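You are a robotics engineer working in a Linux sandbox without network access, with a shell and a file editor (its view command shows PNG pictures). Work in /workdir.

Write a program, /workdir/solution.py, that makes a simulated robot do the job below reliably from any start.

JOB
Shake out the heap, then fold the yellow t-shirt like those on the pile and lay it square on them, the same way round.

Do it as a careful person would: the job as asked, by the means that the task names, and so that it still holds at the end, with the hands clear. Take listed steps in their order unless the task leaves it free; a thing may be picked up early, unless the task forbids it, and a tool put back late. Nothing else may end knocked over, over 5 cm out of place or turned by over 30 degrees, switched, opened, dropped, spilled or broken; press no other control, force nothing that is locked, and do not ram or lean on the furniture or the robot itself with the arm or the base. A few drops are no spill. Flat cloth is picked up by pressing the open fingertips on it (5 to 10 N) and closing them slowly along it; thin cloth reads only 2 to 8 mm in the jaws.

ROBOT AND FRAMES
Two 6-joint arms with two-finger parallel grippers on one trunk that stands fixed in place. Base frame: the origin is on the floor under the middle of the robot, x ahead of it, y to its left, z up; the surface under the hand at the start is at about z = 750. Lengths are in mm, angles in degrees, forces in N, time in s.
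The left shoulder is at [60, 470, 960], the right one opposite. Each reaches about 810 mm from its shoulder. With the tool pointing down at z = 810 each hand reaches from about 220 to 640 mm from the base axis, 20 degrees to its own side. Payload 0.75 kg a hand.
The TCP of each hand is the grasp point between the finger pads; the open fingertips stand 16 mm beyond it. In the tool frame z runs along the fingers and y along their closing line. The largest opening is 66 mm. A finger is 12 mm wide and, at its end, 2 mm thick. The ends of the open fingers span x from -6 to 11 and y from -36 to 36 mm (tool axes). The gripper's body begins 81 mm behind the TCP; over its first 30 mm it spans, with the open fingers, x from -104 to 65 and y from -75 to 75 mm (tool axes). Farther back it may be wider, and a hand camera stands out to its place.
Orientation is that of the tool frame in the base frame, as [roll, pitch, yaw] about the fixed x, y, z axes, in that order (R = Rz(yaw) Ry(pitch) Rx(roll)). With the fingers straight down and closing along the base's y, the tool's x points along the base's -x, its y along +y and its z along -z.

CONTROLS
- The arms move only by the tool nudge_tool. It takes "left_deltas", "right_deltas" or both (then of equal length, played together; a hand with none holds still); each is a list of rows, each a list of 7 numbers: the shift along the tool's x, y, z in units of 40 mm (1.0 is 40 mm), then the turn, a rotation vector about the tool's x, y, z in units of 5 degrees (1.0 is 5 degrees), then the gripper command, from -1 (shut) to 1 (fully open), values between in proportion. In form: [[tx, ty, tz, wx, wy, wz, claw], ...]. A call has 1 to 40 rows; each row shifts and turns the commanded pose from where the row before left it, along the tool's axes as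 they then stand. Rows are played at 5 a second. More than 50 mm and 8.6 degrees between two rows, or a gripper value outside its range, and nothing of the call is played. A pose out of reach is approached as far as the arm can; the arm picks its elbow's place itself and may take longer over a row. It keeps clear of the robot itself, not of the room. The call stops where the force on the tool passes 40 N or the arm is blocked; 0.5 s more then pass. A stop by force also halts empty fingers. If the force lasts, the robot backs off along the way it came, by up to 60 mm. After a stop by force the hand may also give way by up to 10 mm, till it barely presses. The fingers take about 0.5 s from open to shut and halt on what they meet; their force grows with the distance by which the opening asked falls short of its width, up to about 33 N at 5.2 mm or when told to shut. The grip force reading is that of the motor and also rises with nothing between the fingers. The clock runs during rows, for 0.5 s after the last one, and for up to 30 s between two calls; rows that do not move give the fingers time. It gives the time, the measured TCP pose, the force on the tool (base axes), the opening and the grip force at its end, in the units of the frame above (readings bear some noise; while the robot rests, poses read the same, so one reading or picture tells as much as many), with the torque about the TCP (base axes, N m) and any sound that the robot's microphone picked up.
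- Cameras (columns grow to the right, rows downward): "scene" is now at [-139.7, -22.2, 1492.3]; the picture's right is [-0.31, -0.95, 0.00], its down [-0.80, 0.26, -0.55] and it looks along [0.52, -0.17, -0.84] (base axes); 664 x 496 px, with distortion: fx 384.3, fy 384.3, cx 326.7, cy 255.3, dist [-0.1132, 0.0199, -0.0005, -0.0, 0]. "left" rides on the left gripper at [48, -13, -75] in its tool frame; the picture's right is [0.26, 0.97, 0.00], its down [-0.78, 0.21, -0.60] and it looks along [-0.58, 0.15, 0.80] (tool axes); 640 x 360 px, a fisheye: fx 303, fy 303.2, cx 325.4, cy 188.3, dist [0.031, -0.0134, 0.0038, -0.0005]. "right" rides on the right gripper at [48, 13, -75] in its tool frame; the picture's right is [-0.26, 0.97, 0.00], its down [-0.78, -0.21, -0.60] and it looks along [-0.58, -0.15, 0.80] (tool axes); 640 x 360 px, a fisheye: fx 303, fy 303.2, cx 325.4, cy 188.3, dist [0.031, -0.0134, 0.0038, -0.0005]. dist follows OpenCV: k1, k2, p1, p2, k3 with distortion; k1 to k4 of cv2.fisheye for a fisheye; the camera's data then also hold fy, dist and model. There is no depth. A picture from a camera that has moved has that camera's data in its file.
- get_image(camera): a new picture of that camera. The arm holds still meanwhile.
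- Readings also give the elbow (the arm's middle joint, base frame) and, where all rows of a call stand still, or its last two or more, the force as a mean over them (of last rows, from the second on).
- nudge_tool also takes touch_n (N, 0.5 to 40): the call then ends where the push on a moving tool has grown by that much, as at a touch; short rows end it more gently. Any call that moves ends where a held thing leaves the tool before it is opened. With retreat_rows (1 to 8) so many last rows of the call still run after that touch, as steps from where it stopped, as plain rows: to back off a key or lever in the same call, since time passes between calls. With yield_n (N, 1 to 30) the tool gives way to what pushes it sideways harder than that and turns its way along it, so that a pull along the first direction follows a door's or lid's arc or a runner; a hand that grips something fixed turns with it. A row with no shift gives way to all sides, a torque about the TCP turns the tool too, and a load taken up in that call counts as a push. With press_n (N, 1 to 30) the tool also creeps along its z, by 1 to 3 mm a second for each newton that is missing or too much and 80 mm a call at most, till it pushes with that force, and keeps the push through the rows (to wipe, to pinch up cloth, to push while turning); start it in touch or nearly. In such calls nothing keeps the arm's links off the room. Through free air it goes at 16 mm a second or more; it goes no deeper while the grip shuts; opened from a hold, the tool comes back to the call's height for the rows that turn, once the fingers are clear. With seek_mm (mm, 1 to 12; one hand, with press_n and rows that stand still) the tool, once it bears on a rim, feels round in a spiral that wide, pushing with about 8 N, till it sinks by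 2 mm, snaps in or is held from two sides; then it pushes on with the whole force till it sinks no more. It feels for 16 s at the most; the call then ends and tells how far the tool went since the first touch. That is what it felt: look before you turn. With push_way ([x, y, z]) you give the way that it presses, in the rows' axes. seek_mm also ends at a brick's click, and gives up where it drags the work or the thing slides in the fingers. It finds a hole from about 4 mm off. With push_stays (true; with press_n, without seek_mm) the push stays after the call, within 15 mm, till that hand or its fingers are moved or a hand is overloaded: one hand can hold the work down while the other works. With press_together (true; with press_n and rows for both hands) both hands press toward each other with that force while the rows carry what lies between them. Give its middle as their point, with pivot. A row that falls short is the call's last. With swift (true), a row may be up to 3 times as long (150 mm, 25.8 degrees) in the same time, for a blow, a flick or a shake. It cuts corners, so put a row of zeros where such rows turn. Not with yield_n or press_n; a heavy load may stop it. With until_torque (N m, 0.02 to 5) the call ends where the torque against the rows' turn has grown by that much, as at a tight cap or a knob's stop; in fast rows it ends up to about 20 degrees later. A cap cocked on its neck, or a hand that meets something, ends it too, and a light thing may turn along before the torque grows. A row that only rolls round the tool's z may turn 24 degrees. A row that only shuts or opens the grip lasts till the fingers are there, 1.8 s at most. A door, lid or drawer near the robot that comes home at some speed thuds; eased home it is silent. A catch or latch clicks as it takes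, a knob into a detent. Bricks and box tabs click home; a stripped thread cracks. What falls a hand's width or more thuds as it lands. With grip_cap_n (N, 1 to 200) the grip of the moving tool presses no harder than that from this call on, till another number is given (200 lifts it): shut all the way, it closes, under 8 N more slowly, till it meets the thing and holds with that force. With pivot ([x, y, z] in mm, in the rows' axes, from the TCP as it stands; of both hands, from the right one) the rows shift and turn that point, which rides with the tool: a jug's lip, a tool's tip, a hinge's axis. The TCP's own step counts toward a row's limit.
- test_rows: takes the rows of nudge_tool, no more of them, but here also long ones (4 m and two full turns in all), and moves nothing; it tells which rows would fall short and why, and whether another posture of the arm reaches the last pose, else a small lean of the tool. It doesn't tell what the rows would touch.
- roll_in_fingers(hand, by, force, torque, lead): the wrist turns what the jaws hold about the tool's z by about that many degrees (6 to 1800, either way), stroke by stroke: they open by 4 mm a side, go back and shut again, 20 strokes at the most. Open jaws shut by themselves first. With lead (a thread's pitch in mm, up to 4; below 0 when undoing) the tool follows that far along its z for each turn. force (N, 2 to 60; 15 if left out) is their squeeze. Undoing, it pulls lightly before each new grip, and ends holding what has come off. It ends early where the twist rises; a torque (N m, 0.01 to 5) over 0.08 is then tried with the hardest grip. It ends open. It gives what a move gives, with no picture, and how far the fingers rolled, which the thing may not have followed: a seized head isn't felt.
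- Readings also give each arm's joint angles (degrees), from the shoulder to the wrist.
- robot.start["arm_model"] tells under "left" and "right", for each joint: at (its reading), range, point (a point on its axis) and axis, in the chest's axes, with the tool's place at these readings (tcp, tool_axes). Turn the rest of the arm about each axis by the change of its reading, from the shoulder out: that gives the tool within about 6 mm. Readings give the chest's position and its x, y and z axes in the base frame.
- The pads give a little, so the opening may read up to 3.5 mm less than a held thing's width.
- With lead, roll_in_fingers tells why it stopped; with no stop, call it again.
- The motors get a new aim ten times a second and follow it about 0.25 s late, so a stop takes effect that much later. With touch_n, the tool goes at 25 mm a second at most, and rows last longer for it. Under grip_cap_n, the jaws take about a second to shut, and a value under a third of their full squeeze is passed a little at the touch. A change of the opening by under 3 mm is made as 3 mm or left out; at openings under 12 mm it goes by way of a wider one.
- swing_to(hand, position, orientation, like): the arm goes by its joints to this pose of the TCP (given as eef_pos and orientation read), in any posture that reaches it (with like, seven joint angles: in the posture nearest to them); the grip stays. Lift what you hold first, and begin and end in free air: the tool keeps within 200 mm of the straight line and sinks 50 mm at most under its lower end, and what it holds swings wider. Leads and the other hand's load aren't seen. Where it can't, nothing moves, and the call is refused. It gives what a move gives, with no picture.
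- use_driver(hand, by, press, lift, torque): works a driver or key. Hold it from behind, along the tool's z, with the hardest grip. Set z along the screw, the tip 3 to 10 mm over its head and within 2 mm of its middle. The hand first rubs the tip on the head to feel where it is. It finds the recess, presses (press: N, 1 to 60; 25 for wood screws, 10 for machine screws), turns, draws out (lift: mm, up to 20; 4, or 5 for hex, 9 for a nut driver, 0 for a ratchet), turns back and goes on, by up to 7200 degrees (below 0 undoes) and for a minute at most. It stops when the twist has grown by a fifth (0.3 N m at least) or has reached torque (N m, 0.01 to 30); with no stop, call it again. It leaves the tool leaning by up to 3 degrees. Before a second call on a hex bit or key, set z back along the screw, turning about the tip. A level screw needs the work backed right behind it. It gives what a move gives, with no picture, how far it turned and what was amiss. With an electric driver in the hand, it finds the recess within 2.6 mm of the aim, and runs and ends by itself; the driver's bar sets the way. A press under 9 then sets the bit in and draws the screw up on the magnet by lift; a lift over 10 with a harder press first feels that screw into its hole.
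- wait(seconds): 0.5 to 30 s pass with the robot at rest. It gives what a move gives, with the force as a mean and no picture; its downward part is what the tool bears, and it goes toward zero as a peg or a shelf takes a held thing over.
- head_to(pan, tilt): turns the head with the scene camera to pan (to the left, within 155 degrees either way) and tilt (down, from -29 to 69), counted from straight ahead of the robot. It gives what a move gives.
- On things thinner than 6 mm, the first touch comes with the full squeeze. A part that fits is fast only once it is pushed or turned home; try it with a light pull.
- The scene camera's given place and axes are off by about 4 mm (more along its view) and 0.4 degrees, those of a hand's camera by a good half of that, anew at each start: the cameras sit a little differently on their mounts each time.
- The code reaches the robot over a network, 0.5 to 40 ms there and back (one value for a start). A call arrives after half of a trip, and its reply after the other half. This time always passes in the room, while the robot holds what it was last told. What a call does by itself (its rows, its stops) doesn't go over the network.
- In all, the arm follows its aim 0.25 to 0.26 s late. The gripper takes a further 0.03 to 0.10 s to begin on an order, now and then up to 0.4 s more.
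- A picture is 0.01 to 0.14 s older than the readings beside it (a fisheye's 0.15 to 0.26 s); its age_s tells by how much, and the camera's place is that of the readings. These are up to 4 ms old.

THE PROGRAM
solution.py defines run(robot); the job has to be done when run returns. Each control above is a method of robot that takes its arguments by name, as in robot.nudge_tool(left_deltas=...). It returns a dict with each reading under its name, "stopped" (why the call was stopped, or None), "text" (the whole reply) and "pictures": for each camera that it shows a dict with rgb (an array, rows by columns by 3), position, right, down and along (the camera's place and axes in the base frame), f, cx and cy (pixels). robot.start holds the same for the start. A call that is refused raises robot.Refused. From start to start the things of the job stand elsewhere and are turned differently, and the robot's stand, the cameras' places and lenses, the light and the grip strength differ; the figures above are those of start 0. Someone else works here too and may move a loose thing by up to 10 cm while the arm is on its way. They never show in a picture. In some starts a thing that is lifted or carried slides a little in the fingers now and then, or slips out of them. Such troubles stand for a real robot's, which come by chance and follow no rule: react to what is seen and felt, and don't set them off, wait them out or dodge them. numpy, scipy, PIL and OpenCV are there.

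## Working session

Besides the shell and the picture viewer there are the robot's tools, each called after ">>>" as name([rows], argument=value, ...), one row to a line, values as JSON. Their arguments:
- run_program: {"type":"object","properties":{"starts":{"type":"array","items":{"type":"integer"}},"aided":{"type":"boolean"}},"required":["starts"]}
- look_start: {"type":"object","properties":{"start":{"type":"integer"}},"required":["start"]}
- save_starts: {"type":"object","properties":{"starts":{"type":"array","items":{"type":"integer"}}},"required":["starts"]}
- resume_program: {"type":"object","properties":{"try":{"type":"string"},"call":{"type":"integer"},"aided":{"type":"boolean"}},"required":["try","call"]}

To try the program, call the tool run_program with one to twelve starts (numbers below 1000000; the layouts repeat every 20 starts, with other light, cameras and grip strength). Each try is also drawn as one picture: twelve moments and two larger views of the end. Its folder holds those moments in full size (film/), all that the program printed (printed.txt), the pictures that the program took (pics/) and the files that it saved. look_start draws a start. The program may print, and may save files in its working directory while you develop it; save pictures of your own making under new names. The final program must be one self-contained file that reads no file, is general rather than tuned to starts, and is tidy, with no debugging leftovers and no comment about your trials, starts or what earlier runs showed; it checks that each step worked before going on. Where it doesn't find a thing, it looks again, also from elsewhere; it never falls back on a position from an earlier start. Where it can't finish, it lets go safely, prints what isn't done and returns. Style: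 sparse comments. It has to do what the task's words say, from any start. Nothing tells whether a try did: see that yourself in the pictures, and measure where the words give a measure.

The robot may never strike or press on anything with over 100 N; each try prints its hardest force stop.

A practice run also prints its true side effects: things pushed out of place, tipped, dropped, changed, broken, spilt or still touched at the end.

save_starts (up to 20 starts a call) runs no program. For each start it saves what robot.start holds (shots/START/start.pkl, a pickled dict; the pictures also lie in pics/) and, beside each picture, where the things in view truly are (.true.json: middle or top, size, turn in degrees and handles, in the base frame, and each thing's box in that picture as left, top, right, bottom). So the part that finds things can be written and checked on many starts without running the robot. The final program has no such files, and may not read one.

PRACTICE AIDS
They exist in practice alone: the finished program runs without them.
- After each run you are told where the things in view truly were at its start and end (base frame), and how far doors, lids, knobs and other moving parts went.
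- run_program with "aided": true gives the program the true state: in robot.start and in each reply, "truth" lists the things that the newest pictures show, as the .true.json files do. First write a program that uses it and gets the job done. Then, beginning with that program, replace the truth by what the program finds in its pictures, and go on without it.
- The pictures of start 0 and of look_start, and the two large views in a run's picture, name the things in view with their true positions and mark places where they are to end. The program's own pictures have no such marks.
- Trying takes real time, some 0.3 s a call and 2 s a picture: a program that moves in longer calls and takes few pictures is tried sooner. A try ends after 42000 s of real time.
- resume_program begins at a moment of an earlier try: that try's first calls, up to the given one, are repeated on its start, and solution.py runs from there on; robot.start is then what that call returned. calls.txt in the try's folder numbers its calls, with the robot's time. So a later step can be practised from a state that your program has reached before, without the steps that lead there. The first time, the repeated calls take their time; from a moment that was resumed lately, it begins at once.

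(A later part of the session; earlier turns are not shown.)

View /workdir/tmp/m0.png

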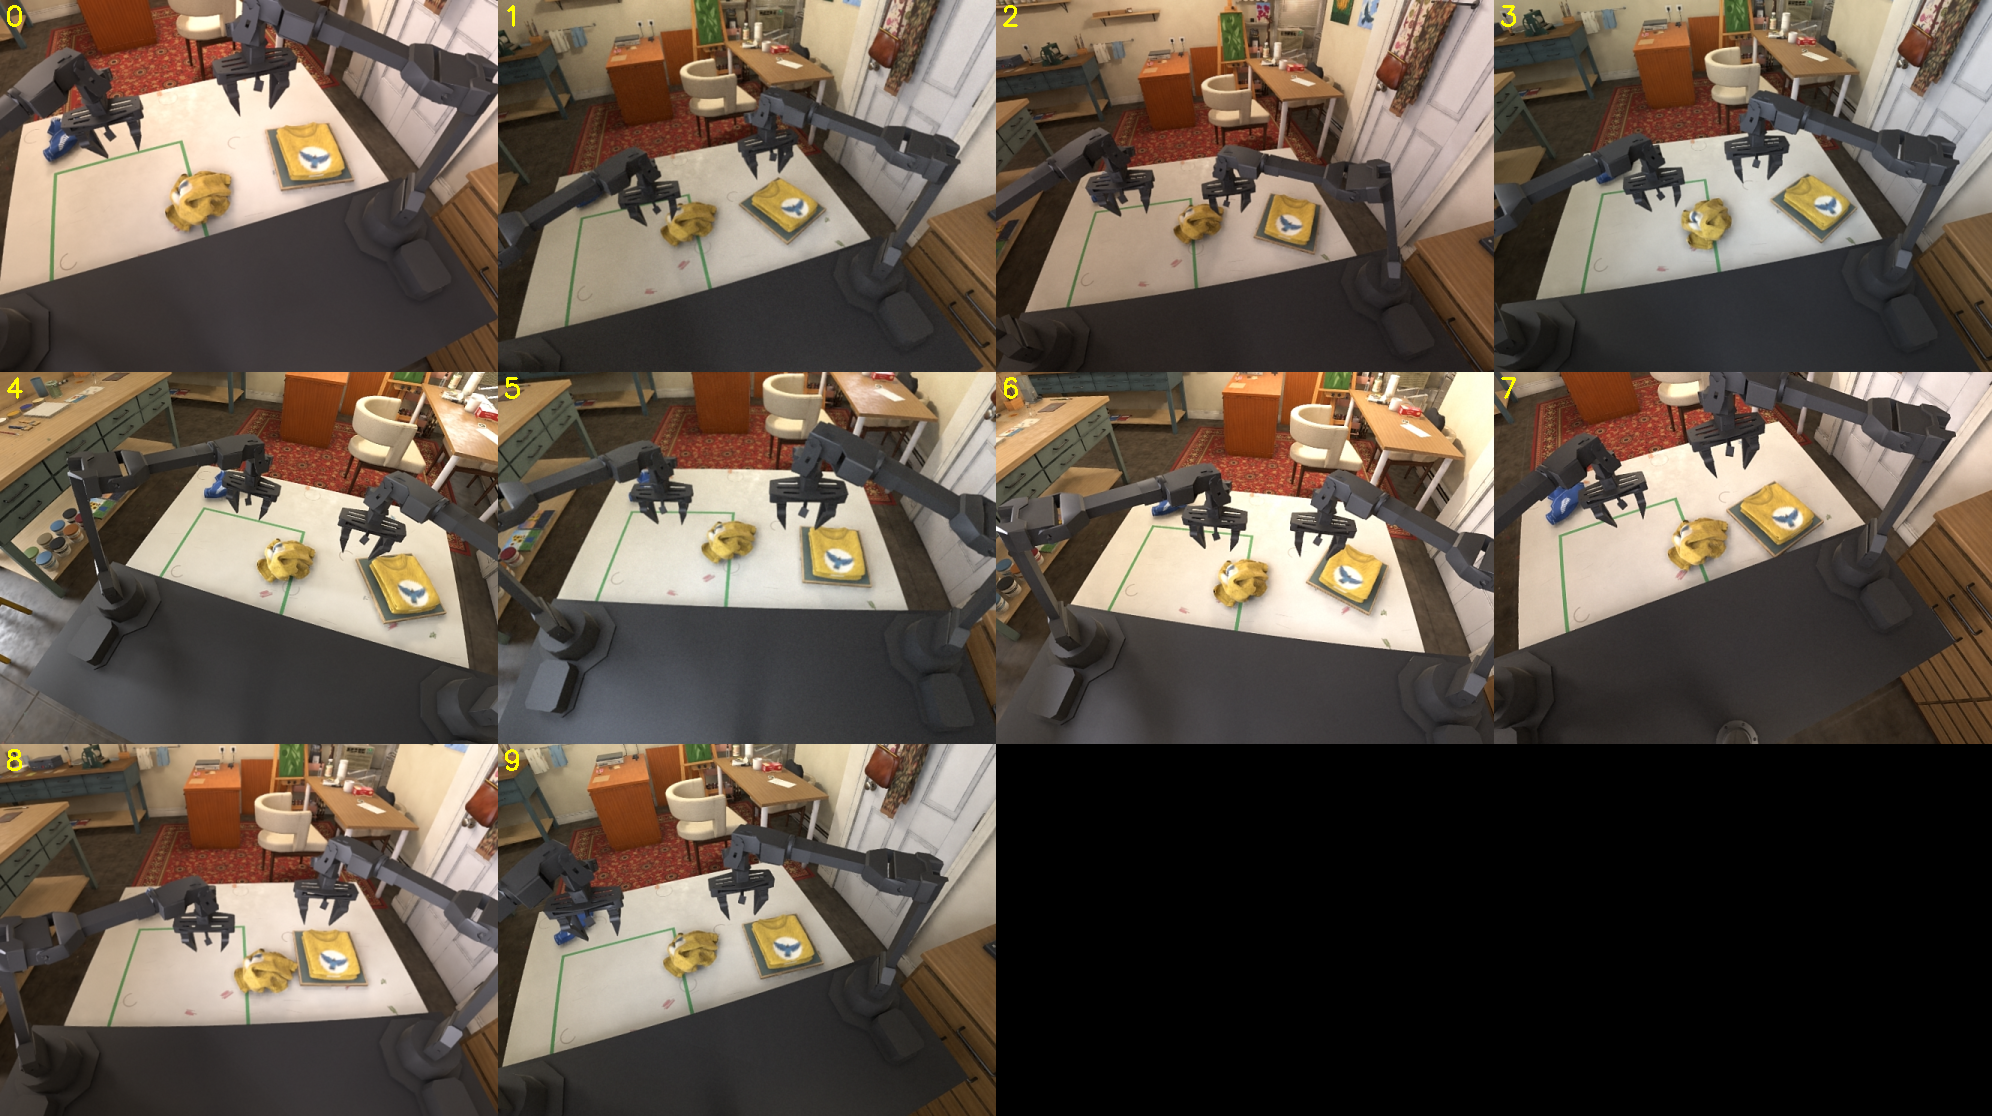

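View /workdir/tmp/m1.png

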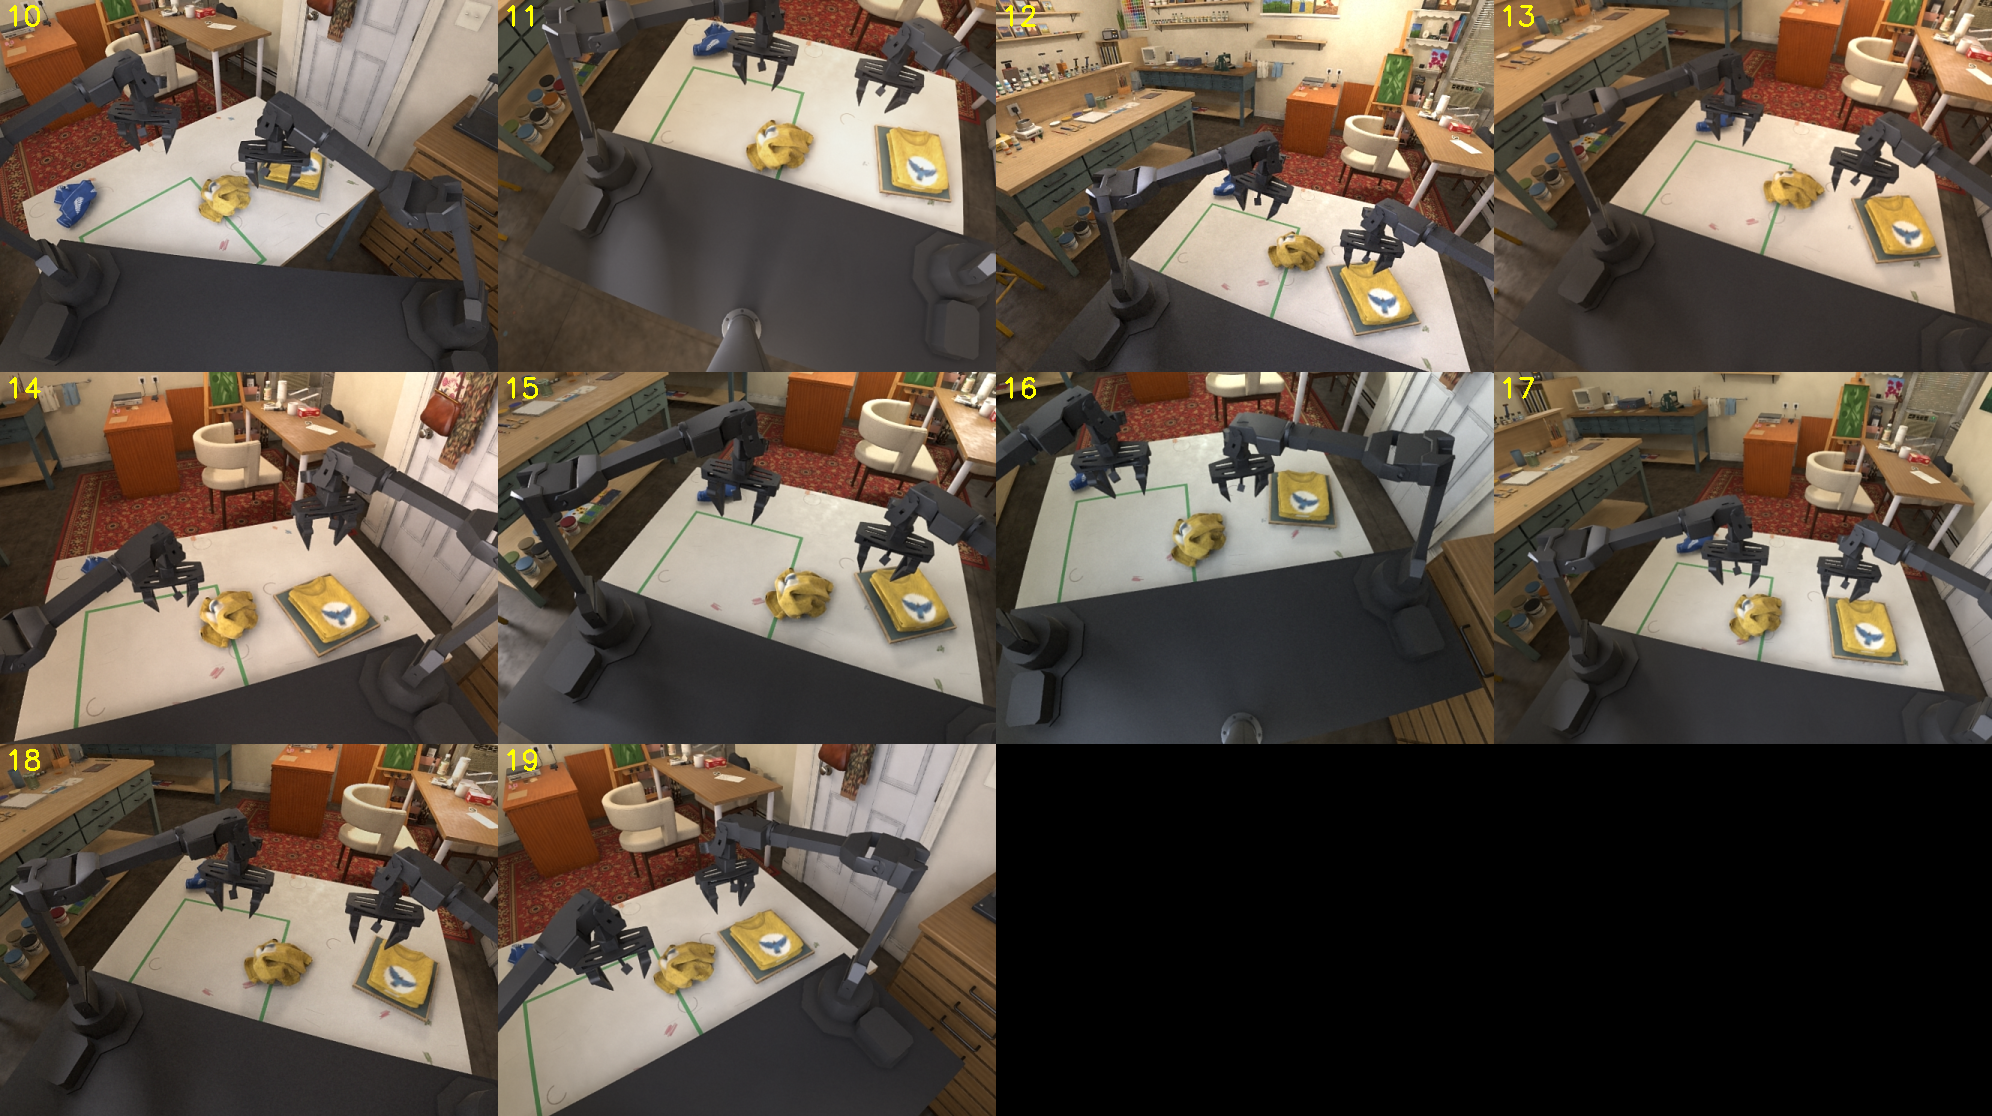

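>>> look_start(start=10)

```text
clock: 0.0
left_eef_pos: [315.0, 276.7, 1104.1]
left_orientation: [179.4, -0.9, -180.0]
left_contact_force: [0.5, 0.1, 0.2]
left_ft_torque: [0.0, 0.0, 0.0]
left_gripper_width: 66.0
left_finger_force: 0.2
left_joint angles: [37.1, -6.3, 0.0, 88.8, 0.0, 98.6, 37.1]
left_elbow: [81.2, 454.0, 1264.9]
right_eef_pos: [287.3, -5.5, 1039.6]
right_orientation: [-178.9, -0.6, -179.6]
right_contact_force: [1.7, 0.4, 1.3]
right_ft_torque: [-0.02, 0.02, 0.03]
right_gripper_width: 66.0
right_finger_force: 0.1
right_joint angles: [63.9, 38.3, 0.0, 36.2, 0.1, 106.9, 63.4]
right_elbow: [161.9, -260.7, 1159.1]
chest position: [0.1, -0.1, 960.0]
chest axes: [[1.0, 0.0002, 0.0], [-0.0002, 1.0, 0.0], [0.0, 0.0, 1.0]]
head pan, tilt: [6.6, 49.7]
pictures: runs/002_start10/pics/000_scene.png, runs/002_start10/pics/000_right.png, runs/002_start10/pics/000_left.png
```

```bash
cd /workdir; mkdir -p lib; cat > lib/cam.py <<'E'
import numpy as np, cv2, json
def load(png):
    p=json.load(open(png[:-4]+'.json'))
    p={k:(np.array(v,float) if isinstance(v,list) else v) for k,v in p.items()}
    p['rgb']=cv2.imread(png)[:,:,::-1].copy()
    return p
def project(p,P):
    P=np.asarray(P,float); d=P-p['position']
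    x,y,z=d@p['right'],d@p['down'],d@p['along']
    k=np.asarray(p.get('dist',np.zeros(5)),float)
    if p.get('model')=='fisheye':
        r=np.hypot(x,y)+1e-9; t=np.arctan2(r,z)
        s=t*(1+k[0]*t**2+k[1]*t**4+k[2]*t**6+k[3]*t**8)/r
        u,v=x*s,y*s
    else:
        z=np.maximum(z,1e-3); x,y=x/z,y/z; r2=x*x+y*y
        s=1+k[0]*r2+k[1]*r2**2+k[4]*r2**3
        u=x*s+2*k[2]*x*y+k[3]*(r2+2*x*x); v=y*s+k[2]*(r2+2*y*y)+2*k[3]*x*y
    return np.stack([p['f']*u+p['cx'],p.get('fy',p['f'])*v+p['cy']],-1)
def ortho(p,z=750,xr=(100,1000),yr=(-750,750),res=2.0):
    xs=np.arange(xr[1],xr[0],-res); ys=np.arange(yr[1],yr[0],-res)
    X,Y=np.meshgrid(xs,ys,indexing='ij')
    uv=project(p,np.stack([X,Y,np.full_like(X,z)],-1)).astype(np.float32)
    return cv2.remap(p['rgb'],uv[...,0],uv[...,1],cv2.INTER_CUBIC)
def grid(im,xr=(100,1000),yr=(-750,750),res=2.0,step=100):
    im=im.copy()
    for x in range(int(np.ceil(xr[0]/step)*step),xr[1]+1,step):
        r=int((xr[1]-x)/res); cv2.line(im,(0,r),(8,r),(255,0,0),1); cv2.putText(im,str(x),(10,r+4),0,0.35,(255,0,0),1)
        for y in range(int(np.ceil(yr[0]/step)*step),yr[1]+1,step):
            c=int((yr[1]-y)/res); cv2.circle(im,(c,r),1,(255,0,0),-1)
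    for y in range(int(np.ceil(yr[0]/step)*step),yr[1]+1,step):
        c=int((yr[1]-y)/res); cv2.putText(im,str(y),(c-12,12),0,0.35,(255,0,0),1)
    return im
E
python3 - <<'E'
import sys; sys.path.insert(0,'lib')
from cam import *
ims=[]
for s in [0,2,5,10,12,19]:
    p=load(f'shots/{s}/pics/000_scene.png')
    im=grid(ortho(p,xr=(0,1100),yr=(-800,900),res=2.5),xr=(0,1100),yr=(-800,900),res=2.5)
    cv2.putText(im,str(s),(50,50),0,1,(0,255,255),2)
    ims.append(im)
cv2.imwrite('tmp/o.png',np.vstack([np.hstack(ims[i*2:i*2+2]) for i in range(3)])[:,:,::-1])
import pickle
for s in range(20):
    d=pickle.load(open(f'shots/{s}/start.pkl','rb'))
    p=d['pictures']['scene']
    print(s,p['position'],p['f'],p['rgb'].shape,p['dist'][:2],d['head pan, tilt'],d['left_eef_pos'],d['right_eef_pos'],d['chest position'])
E
```

```text
0 [-139.7  -22.2 1492.3] 384.3 (496, 664, 3) [-0.1132  0.0199] [-18.2, 56.8] [337.0, 108.2, 1046.9] [300.6, -186.7, 1106.4] [0.1, 0.2, 960.1]
1 [-128.8  -25.  1508. ] 334.1 (496, 664, 3) [-0.1132  0.0199] [-17.7, 45.1] [346.4, 68.3, 981.1] [342.7, -239.6, 1071.4] [0.1, 0.0, 959.9]
2 [-125.6  -16.1 1509.5] 305.9 (496, 664, 3) [-0.1132  0.0199] [-11.3, 44.0] [302.0, 184.6, 1083.4] [343.8, -75.2, 981.3] [-0.3, 0.0, 959.9]
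3 [-128.3  -15.7 1505. ] 328.0 (496, 664, 3) [-0.1132  0.0199] [-11.3, 47.3] [336.5, 106.4, 982.2] [318.9, -152.1, 1061.2] [0.1, -0.2, 960.1]
4 [-137.6   23.7 1495.2] 334.4 (496, 664, 3) [-0.1132  0.0199] [18.8, 54.6] [372.9, 188.1, 1004.3] [332.1, -118.9, 1002.6] [-0.0, -0.1, 959.9]
5 [-134.5    2.5 1494.3] 338.8 (496, 664, 3) [-0.1132  0.0199] [1.9, 55.2] [350.9, 227.3, 1006.2] [266.9, -111.9, 1086.6] [-0.0, -0.0, 959.9]
6 [-130.4   12.1 1500.9] 339.8 (496, 664, 3) [-0.1132  0.0199] [8.9, 50.3] [323.3, 144.8, 1025.2] [334.8, -109.9, 1018.8] [0.1, 0.1, 960.0]
7 [-145.8  -25.5 1487.5] 349.9 (496, 664, 3) [-0.1132  0.0199] [-22.7, 60.8] [346.9, 62.4, 981.5] [297.1, -192.2, 1093.6] [-0.1, -0.0, 960.1]
8 [-126.    -3.1 1506.2] 340.9 (496, 664, 3) [-0.1132  0.0199] [-2.2, 46.4] [341.1, 90.5, 981.2] [360.8, -211.4, 1052.3] [0.2, 0.2, 960.0]
9 [-133.5  -24.9 1501. ] 333.8 (496, 664, 3) [-0.1132  0.0199] [-18.8, 50.1] [313.8, 164.1, 1087.9] [308.8, -173.0, 1052.6] [0.0, 0.0, 960.0]
10 [-129.5    9.  1501.6] 349.9 (496, 664, 3) [-0.1132  0.0199] [6.6, 49.7] [315.0, 276.7, 1104.1] [287.3, -5.5, 1039.6] [0.1, -0.1, 960.0]
11 [-151.2   18.5 1480.9] 347.5 (496, 664, 3) [-0.1132  0.0199] [18.3, 66.9] [329.5, 127.5, 1014.3] [386.0, -156.7, 982.3] [0.0, 0.2, 959.9]
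12 [-126.2   33.7 1519.1] 311.5 (496, 664, 3) [-0.1132  0.0199] [22.6, 37.6] [308.6, 173.4, 1105.0] [331.3, -120.8, 982.2] [-0.0, -0.2, 959.9]
13 [-133.9   26.6 1499.3] 343.7 (496, 664, 3) [-0.1132  0.0199] [20.0, 50.8] [355.4, 220.4, 1071.4] [334.4, -110.8, 1016.4] [0.0, -0.1, 960.0]
14 [-126.4  -23.6 1511.7] 398.8 (496, 664, 3) [-0.1132  0.0199] [-16.4, 42.6] [351.3, 18.2, 979.6] [331.1, -336.7, 1099.8] [-0.0, -0.0, 959.9]
15 [-134.3   26.2 1500.4] 369.1 (496, 664, 3) [-0.1132  0.0199] [19.8, 50.5] [298.5, 191.8, 1108.2] [329.5, -125.8, 1020.1] [-0.1, -0.0, 959.7]
16 [-142.5  -11.5 1486.8] 348.9 (496, 664, 3) [-0.1132  0.0199] [-10.2, 61.4] [310.9, 170.3, 1076.6] [336.2, -104.3, 982.5] [0.2, -0.1, 960.1]
17 [-125.6   17.6 1510.2] 321.9 (496, 664, 3) [-0.1132  0.0199] [12.2, 43.6] [267.3, 112.4, 1068.3] [318.6, -153.7, 1015.0] [0.0, 0.0, 960.0]
18 [-130.4   23.  1504.6] 370.2 (496, 664, 3) [-0.1132  0.0199] [16.8, 47.6] [308.1, 174.5, 1086.6] [327.9, -131.0, 1052.7] [-0.1, 0.0, 960.2]
19 [-138.4  -43.3 1506.4] 384.1 (496, 664, 3) [-0.1132  0.0199] [-32.3, 46.2] [288.0, -13.6, 1014.0] [357.1, -308.5, 1038.2] [-0.1, -0.2, 959.8]
```

View /workdir/tmp/o.png

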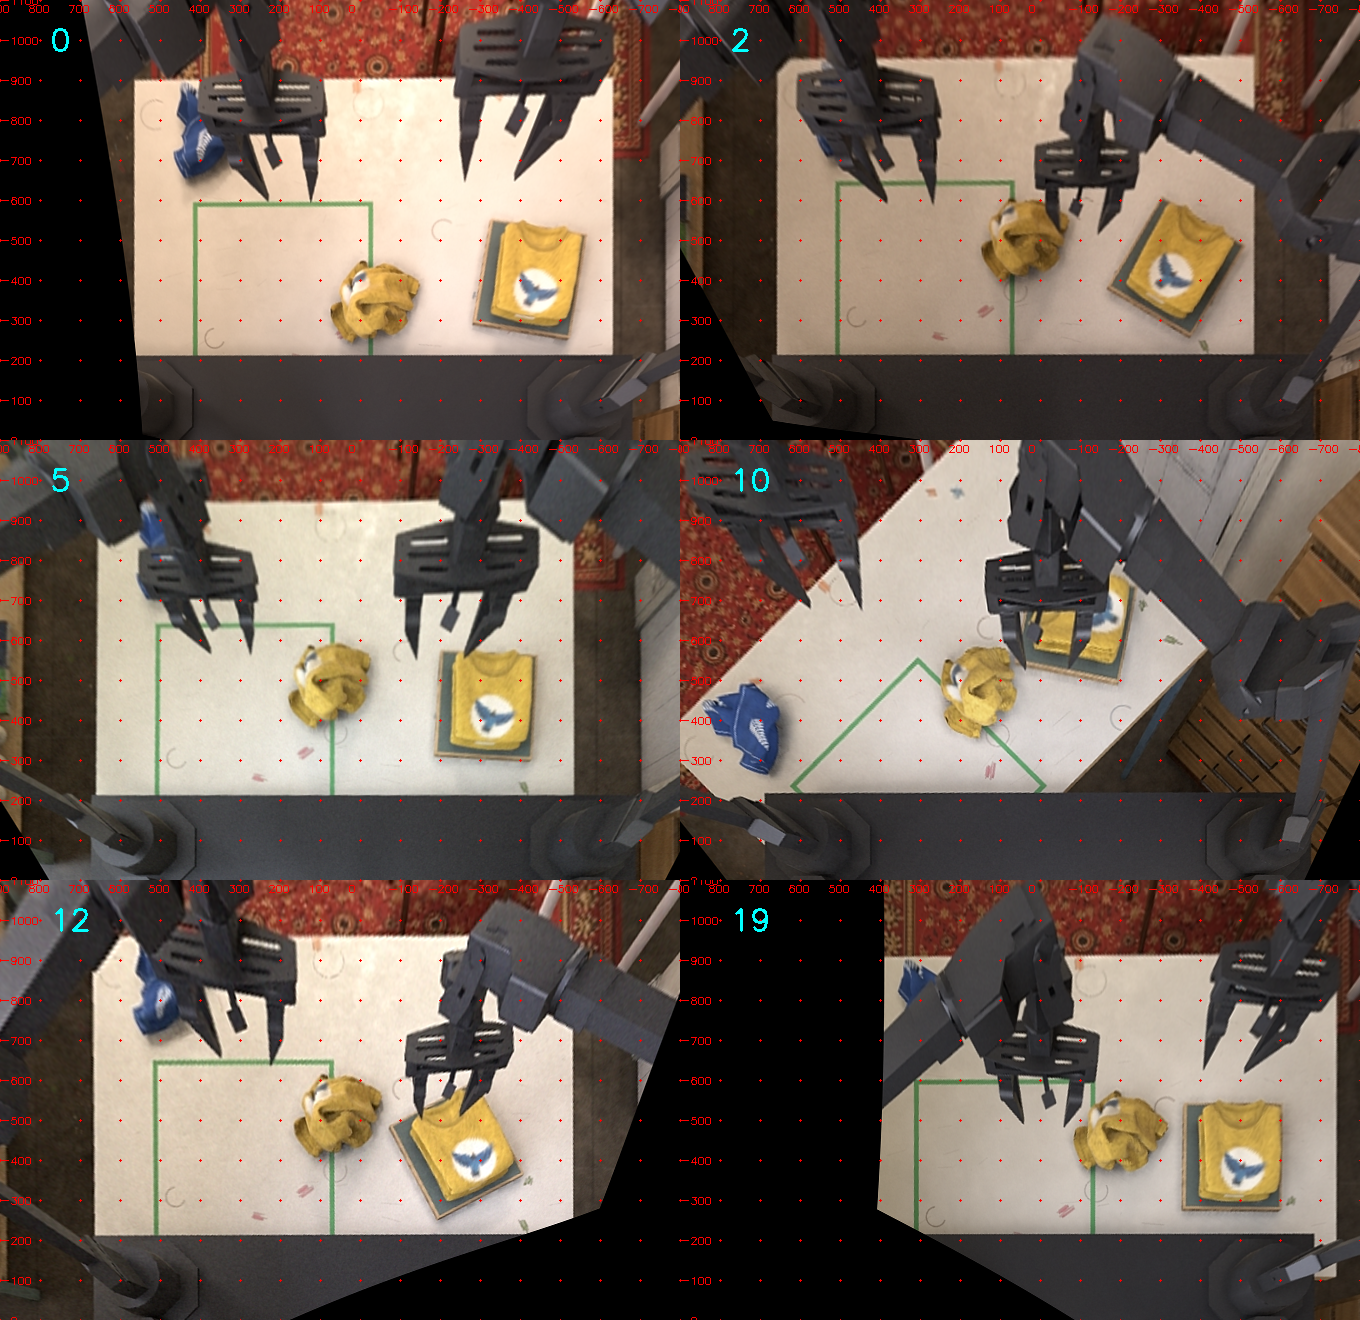

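```bash
cd /workdir; python3 - <<'E'
import sys; sys.path.insert(0,'lib')
from cam import *
ims=[]
for s,c in [(0,'scene'),(0,'right'),(14,'scene'),(14,'right'),(19,'right'),(8,'right')]:
    p=load(f'shots/{s}/pics/000_{c}.png')
    t=json.load(open(f'shots/{s}/pics/000_scene.true.json'))['things']
    cx,cy,_=t[1]['centre']
    ims.append(ortho(p,z=804,xr=(cx-180,cx+180),yr=(cy-180,cy+180),res=0.8))
ims2=[]
for s,c in [(0,'scene'),(0,'left'),(14,'scene'),(14,'left'),(19,'left'),(8,'left')]:
    p=load(f'shots/{s}/pics/000_{c}.png')
    t=json.load(open(f'shots/{s}/pics/000_scene.true.json'))['things']
    cx,cy,_=t[0]['centre']
    ims2.append(ortho(p,z=800,xr=(cx-180,cx+180),yr=(cy-180,cy+180),res=0.8))
cv2.imwrite('tmp/o.png',np.vstack([np.hstack(ims[:4]),np.hstack(ims[4:]+ims2[:2]),np.hstack(ims2[2:])])[:,:,::-1])
E
```

```text
(no output)
```

View /workdir/tmp/o.png

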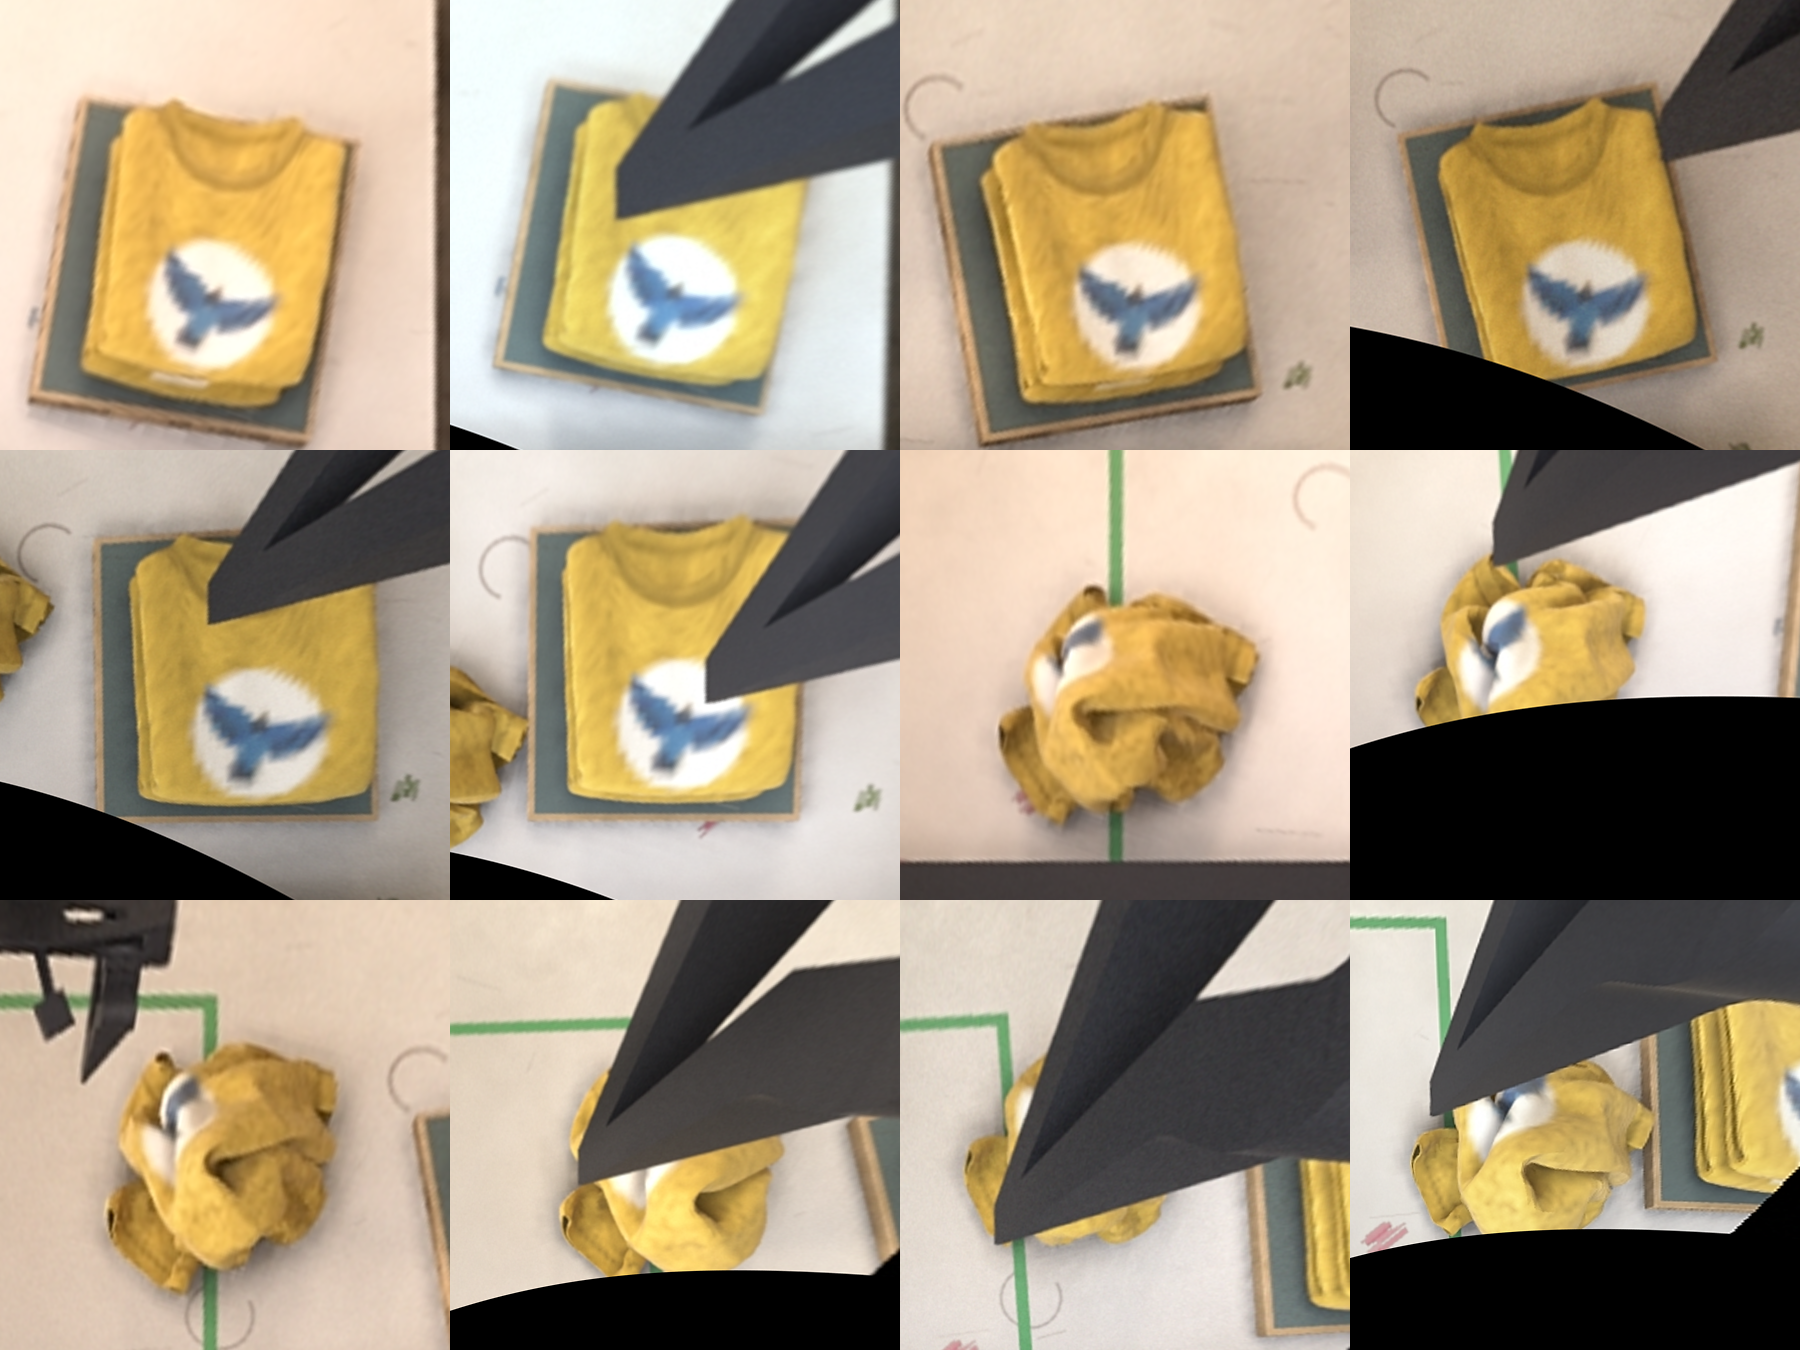

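View /workdir/runs/002_start10/pics/000_scene.png

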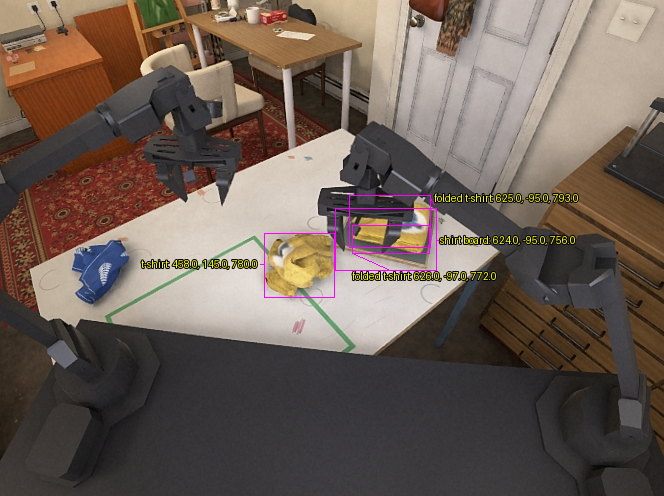

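```bash
cd /workdir; cat > solution.py <<'E'
import time, json
import numpy as np
from scipy.spatial.transform import Rotation as Rot

SH = {'left': np.array([60., 470, 960]), 'right': np.array([60., -470, 960])}
DOWN = np.diag([-1., 1, -1])

def rot(axis, deg):
    a = np.asarray(axis, float)
    return Rot.from_rotvec(a / np.linalg.norm(a) * np.radians(deg)).as_matrix()

def tool(h, p, yaw=0, tilt=0):
    d = np.asarray(p[:2], float) - SH[h][:2]
    return rot([d[1], -d[0], 0], tilt) @ rot([0, 0, 1], yaw) @ DOWN

class Bot:
    def __init__(s, robot):
        s.r = robot; s.last = robot.start
        s.cmd = {h: s.pose(h) for h in SH}
        s.grip = {h: 1.0 for h in SH}
    def pose(s, h):
        return np.array(s.last[h + '_eef_pos'], float), Rot.from_euler('xyz', s.last[h + '_orientation'], degrees=True).as_matrix()
    def call(s, name, **k):
        t = time.time(); r = getattr(s.r, name)(**k)
        if 'left_eef_pos' in r: s.last = r
        print(name, 'dt %.1f' % (time.time() - t), 'clock', r.get('clock'), 'stop', r.get('stopped'), list(r.get('pictures', {})))
        for h in SH:
            p, R = s.pose(h)
            print('   ', h, p, 'err', np.round(p - s.cmd[h][0], 1), np.round(np.degrees(Rot.from_matrix(R @ s.cmd[h][1].T).as_rotvec()), 1), 'F', s.last[h + '_contact_force'], 'w', s.last[h + '_gripper_width'], s.last[h + '_finger_force'])
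        for t in r.get('truth', []) or []:
            if isinstance(t, dict) and t.get('name') == 't-shirt': print('    ', t)
        return r
    def move(s, step=45, n=None, hold=0, **k):
        goals = {h: k.pop(h) for h in SH if h in k}
        if n is None:
            n = 1
            for h, (p, R, g) in goals.items():
                p0, R0 = s.cmd[h]
                n = max(n, np.linalg.norm(p - p0) / step, np.degrees(Rot.from_matrix(R0.T @ R).magnitude()) / 8)
            n = int(np.ceil(n))
        for h, (p, R, g) in goals.items():
            p0, R0 = s.cmd[h]; w = Rot.from_matrix(R0.T @ R).as_rotvec() / n
            rows = []; Rc = R0; g0 = s.grip[h]
            for i in range(n):
                rows.append([*(Rc.T @ (np.asarray(p) - p0) / n / 40), *(np.degrees(w) / 5), g0 + (g - g0) * (i + 1) / n])
                Rc = Rc @ Rot.from_rotvec(w).as_matrix()
            rows += [[0] * 6 + [g]] * hold
            k[h + '_deltas'] = [[float(x) for x in r] for r in rows]
            s.cmd[h] = (np.array(p, float), R); s.grip[h] = g
        return s.call('nudge_tool', **k)

def run(robot):
    b = Bot(robot)
    print(type(robot.start.get('truth')), robot.start.get('truth'))
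    r = b.call('head_to', pan=0, tilt=54)
    print(r['text'])
    pl, pr = np.array([250, 520, 1100.]), np.array([250, -520, 1100.])
    r = b.move(left=(pl, tool('left', pl), 1), right=(pr, tool('right', pr), 1))
    print(r['text'])
    for i in range(2): b.move(left=(pl, tool('left', pl), 1))
    r = b.call('get_image', camera='scene')
    print(r['text'], r.keys())
    t = [t for t in robot.start['truth'] if t['name'] == 't-shirt'][0]
    c = np.array(t['centre'])
    p = np.array([c[0], c[1], 900.]); R = tool('left', p, 0, 15)
    b.move(left=(p, R, 1))
    p = np.array([c[0], c[1], 800.])
    b.move(left=(p, R, 1), step=25)
    b.move(left=(p, R, -1), n=4, hold=1)
    p = np.array([400, 120, 1300.]); R = tool('left', p, -40, 70)
    b.move(left=(p, R, -1), hold=3)
    b.call('get_image', camera='scene')
    p = np.array([400, 120, 1100.]); R = tool('left', p, -40, 50)
    b.move(left=(p, R, -1))
    p = np.array([400, 420, 800.]); R = tool('left', p, -40, 20)
    b.move(left=(p, R, -1))
    b.call('get_image', camera='scene')
E
```

```text
(no output)
```

>>> run_program(starts=[0], aided=true)

```text
start 0: the program ran to its end; ended at 21 s after 13 calls; force stops 0; side effects: bird shirt is still touched; picture: runs/003_start0/film.png
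truly, at the start (base frame, mm): t-shirt middle [338.0, -33.0, 780.0], its own corners (two of the hem, then the upper outer ends) [[312.0, -38.0, 762.0], [333.0, -50.0, 751.0], [383.0, -129.0, 751.0], [327.0, 71.0, 766.0]], the middle of its top edge [391.0, -21.0, 752.0], 22% lying open; folded t-shirt middle [400.0, -419.0, 793.0], turned -99.0 degrees; folded t-shirt middle [401.0, -425.0, 772.0], turned -100.0 degrees; shirt board middle [400.0, -417.0, 756.0], turned -99.0 degrees
truly, at the end (base frame, mm): t-shirt middle [411.0, 365.0, 776.0], its own corners (two of the hem, then the upper outer ends) [[417.0, 394.0, 775.0], [426.0, 337.0, 798.0], [412.0, 241.0, 765.0], [382.0, 229.0, 752.0]], the middle of its top edge [442.0, 316.0, 763.0], 18% lying open; folded t-shirt middle [400.0, -419.0, 793.0], turned -99.0 degrees; napkin middle [762.0, 377.0, 768.0], its own corners [[798.0, 411.0, 751.0], [842.0, 328.0, 751.0], [767.0, 450.0, 751.0], [727.0, 470.0, 751.0]], 22% lying open; folded t-shirt middle [401.0, -425.0, 772.0], turned -100.0 degrees; shirt board middle [400.0, -417.0, 756.0], turned -99.0 degrees
p_z': 1330.0, 'own_corners': [[432.0, 91.0, 1244.0], [443.0, 50.0, 1230.0], [439.0, 20.0, 1191.0], [432.0, 108.0, 1016.0]], 'lies_open': 0.13, 'neck': [456.0, 81.0, 1153.0]}
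get_image dt 1.2 clock None stop None ['scene']
    left [ 400.8  117.8 1291.2] err [ 0.8 -2.2 -8.8] [ 0.5  0.9 -0.1] F [0.5, -2.2, -2.4] w 8.0 26.7
    right [ 248.8 -521.2 1096.9] err [-1.2 -1.2 -3.1] [1.  0.  0.1] F [2.8, 0.3, 1.8] w 65.9 0.1
     {'name': 't-shirt', 'centre': [427.0, 97.0, 1220.0], 'corners': [[382.0, 25.0, 1240.0], [514.0, 39.0, 1242.0], [465.0, 186.0, 1104.0], [358.0, 147.0, 1218.0]], 'top_z': 1330.0, 'own_corners': [[432.0, 91.0, 1244.0], [443.0, 50.0, 1230.0], [439.0, 20.0, 1191.0], [433.0, 108.0, 1016.0]], 'lies_open': 0.13, 'neck': [456.0, 81.0, 1153.0]}
nudge_tool dt 26.1 clock 18.0 stop None []
    left [ 395.9  121.  1105. ] err [-4.1  1.   5. ] [-0.7  0.1  0. ] F [-0.3, -0.8, 2.7] w 8.0 26.3
    right [ 248.7 -521.2 1096.9] err [-1.3 -1.2 -3.1] [1.  0.  0.1] F [2.2, -0.3, 1.2] w 65.9 0.1
     {'name': 't-shirt', 'centre': [410.0, 111.0, 1023.0], 'corners': [[364.0, 38.0, 1041.0], [501.0, 48.0, 1019.0], [436.0, 214.0, 914.0], [341.0, 163.0, 1043.0]], 'top_z': 1135.0, 'own_corners': [[418.0, 105.0, 1045.0], [425.0, 67.0, 1021.0], [420.0, 32.0, 978.0], [390.0, 142.0, 823.0]], 'lies_open': 0.14, 'neck': [439.0, 108.0, 949.0]}
nudge_tool dt 50.8 clock 20.5 stop None []
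    left [401.9 411.1 805.3] err [ 1.9 -8.9  5.3] [-1.2 -0.4 -0.1] F [-0.6, 0.2, 3.2] w 8.0 26.1
    right [ 248.7 -521.2 1096.8] err [-1.3 -1.2 -3.2] [1.  0.  0.1] F [2.7, 0.8, 1.5] w 65.9 0.2
     {'name': 't-shirt', 'centre': [411.0, 365.0, 776.0], 'corners': [[387.0, 220.0, 759.0], [489.0, 289.0, 751.0], [430.0, 438.0, 770.0], [328.0, 436.0, 775.0]], 'top_z': 824.0, 'own_corners': [[417.0, 394.0, 775.0], [426.0, 337.0, 798.0], [412.0, 241.0, 765.0], [382.0, 229.0, 752.0]], 'lies_open': 0.18, 'neck': [442.0, 316.0, 763.0]}
get_image dt 1.8 clock None stop None ['scene']
    left [401.9 411.1 805.3] err [ 1.9 -8.9  5.3] [-1.2 -0.4 -0.1] F [-0.6, 0.2, 3.2] w 8.0 26.1
    right [ 248.7 -521.2 1096.8] err [-1.3 -1.2 -3.2] [1.  0.  0.1] F [2.7, 0.8, 1.5] w 65.9 0.2
     {'name': 't-shirt', 'centre': [411.0, 365.0, 776.0], 'corners': [[387.0, 220.0, 759.0], [489.0, 289.0, 751.0], [430.0, 439.0, 770.0], [328.0, 436.0, 775.0]], 'top_z': 824.0, 'own_corners': [[417.0, 394.0, 775.0], [426.0, 337.0, 798.0], [412.0, 241.0, 765.0], [382.0, 229.0, 752.0]], 'lies_open': 0.18, 'neck': [442.0, 316.0, 763.0]}
```

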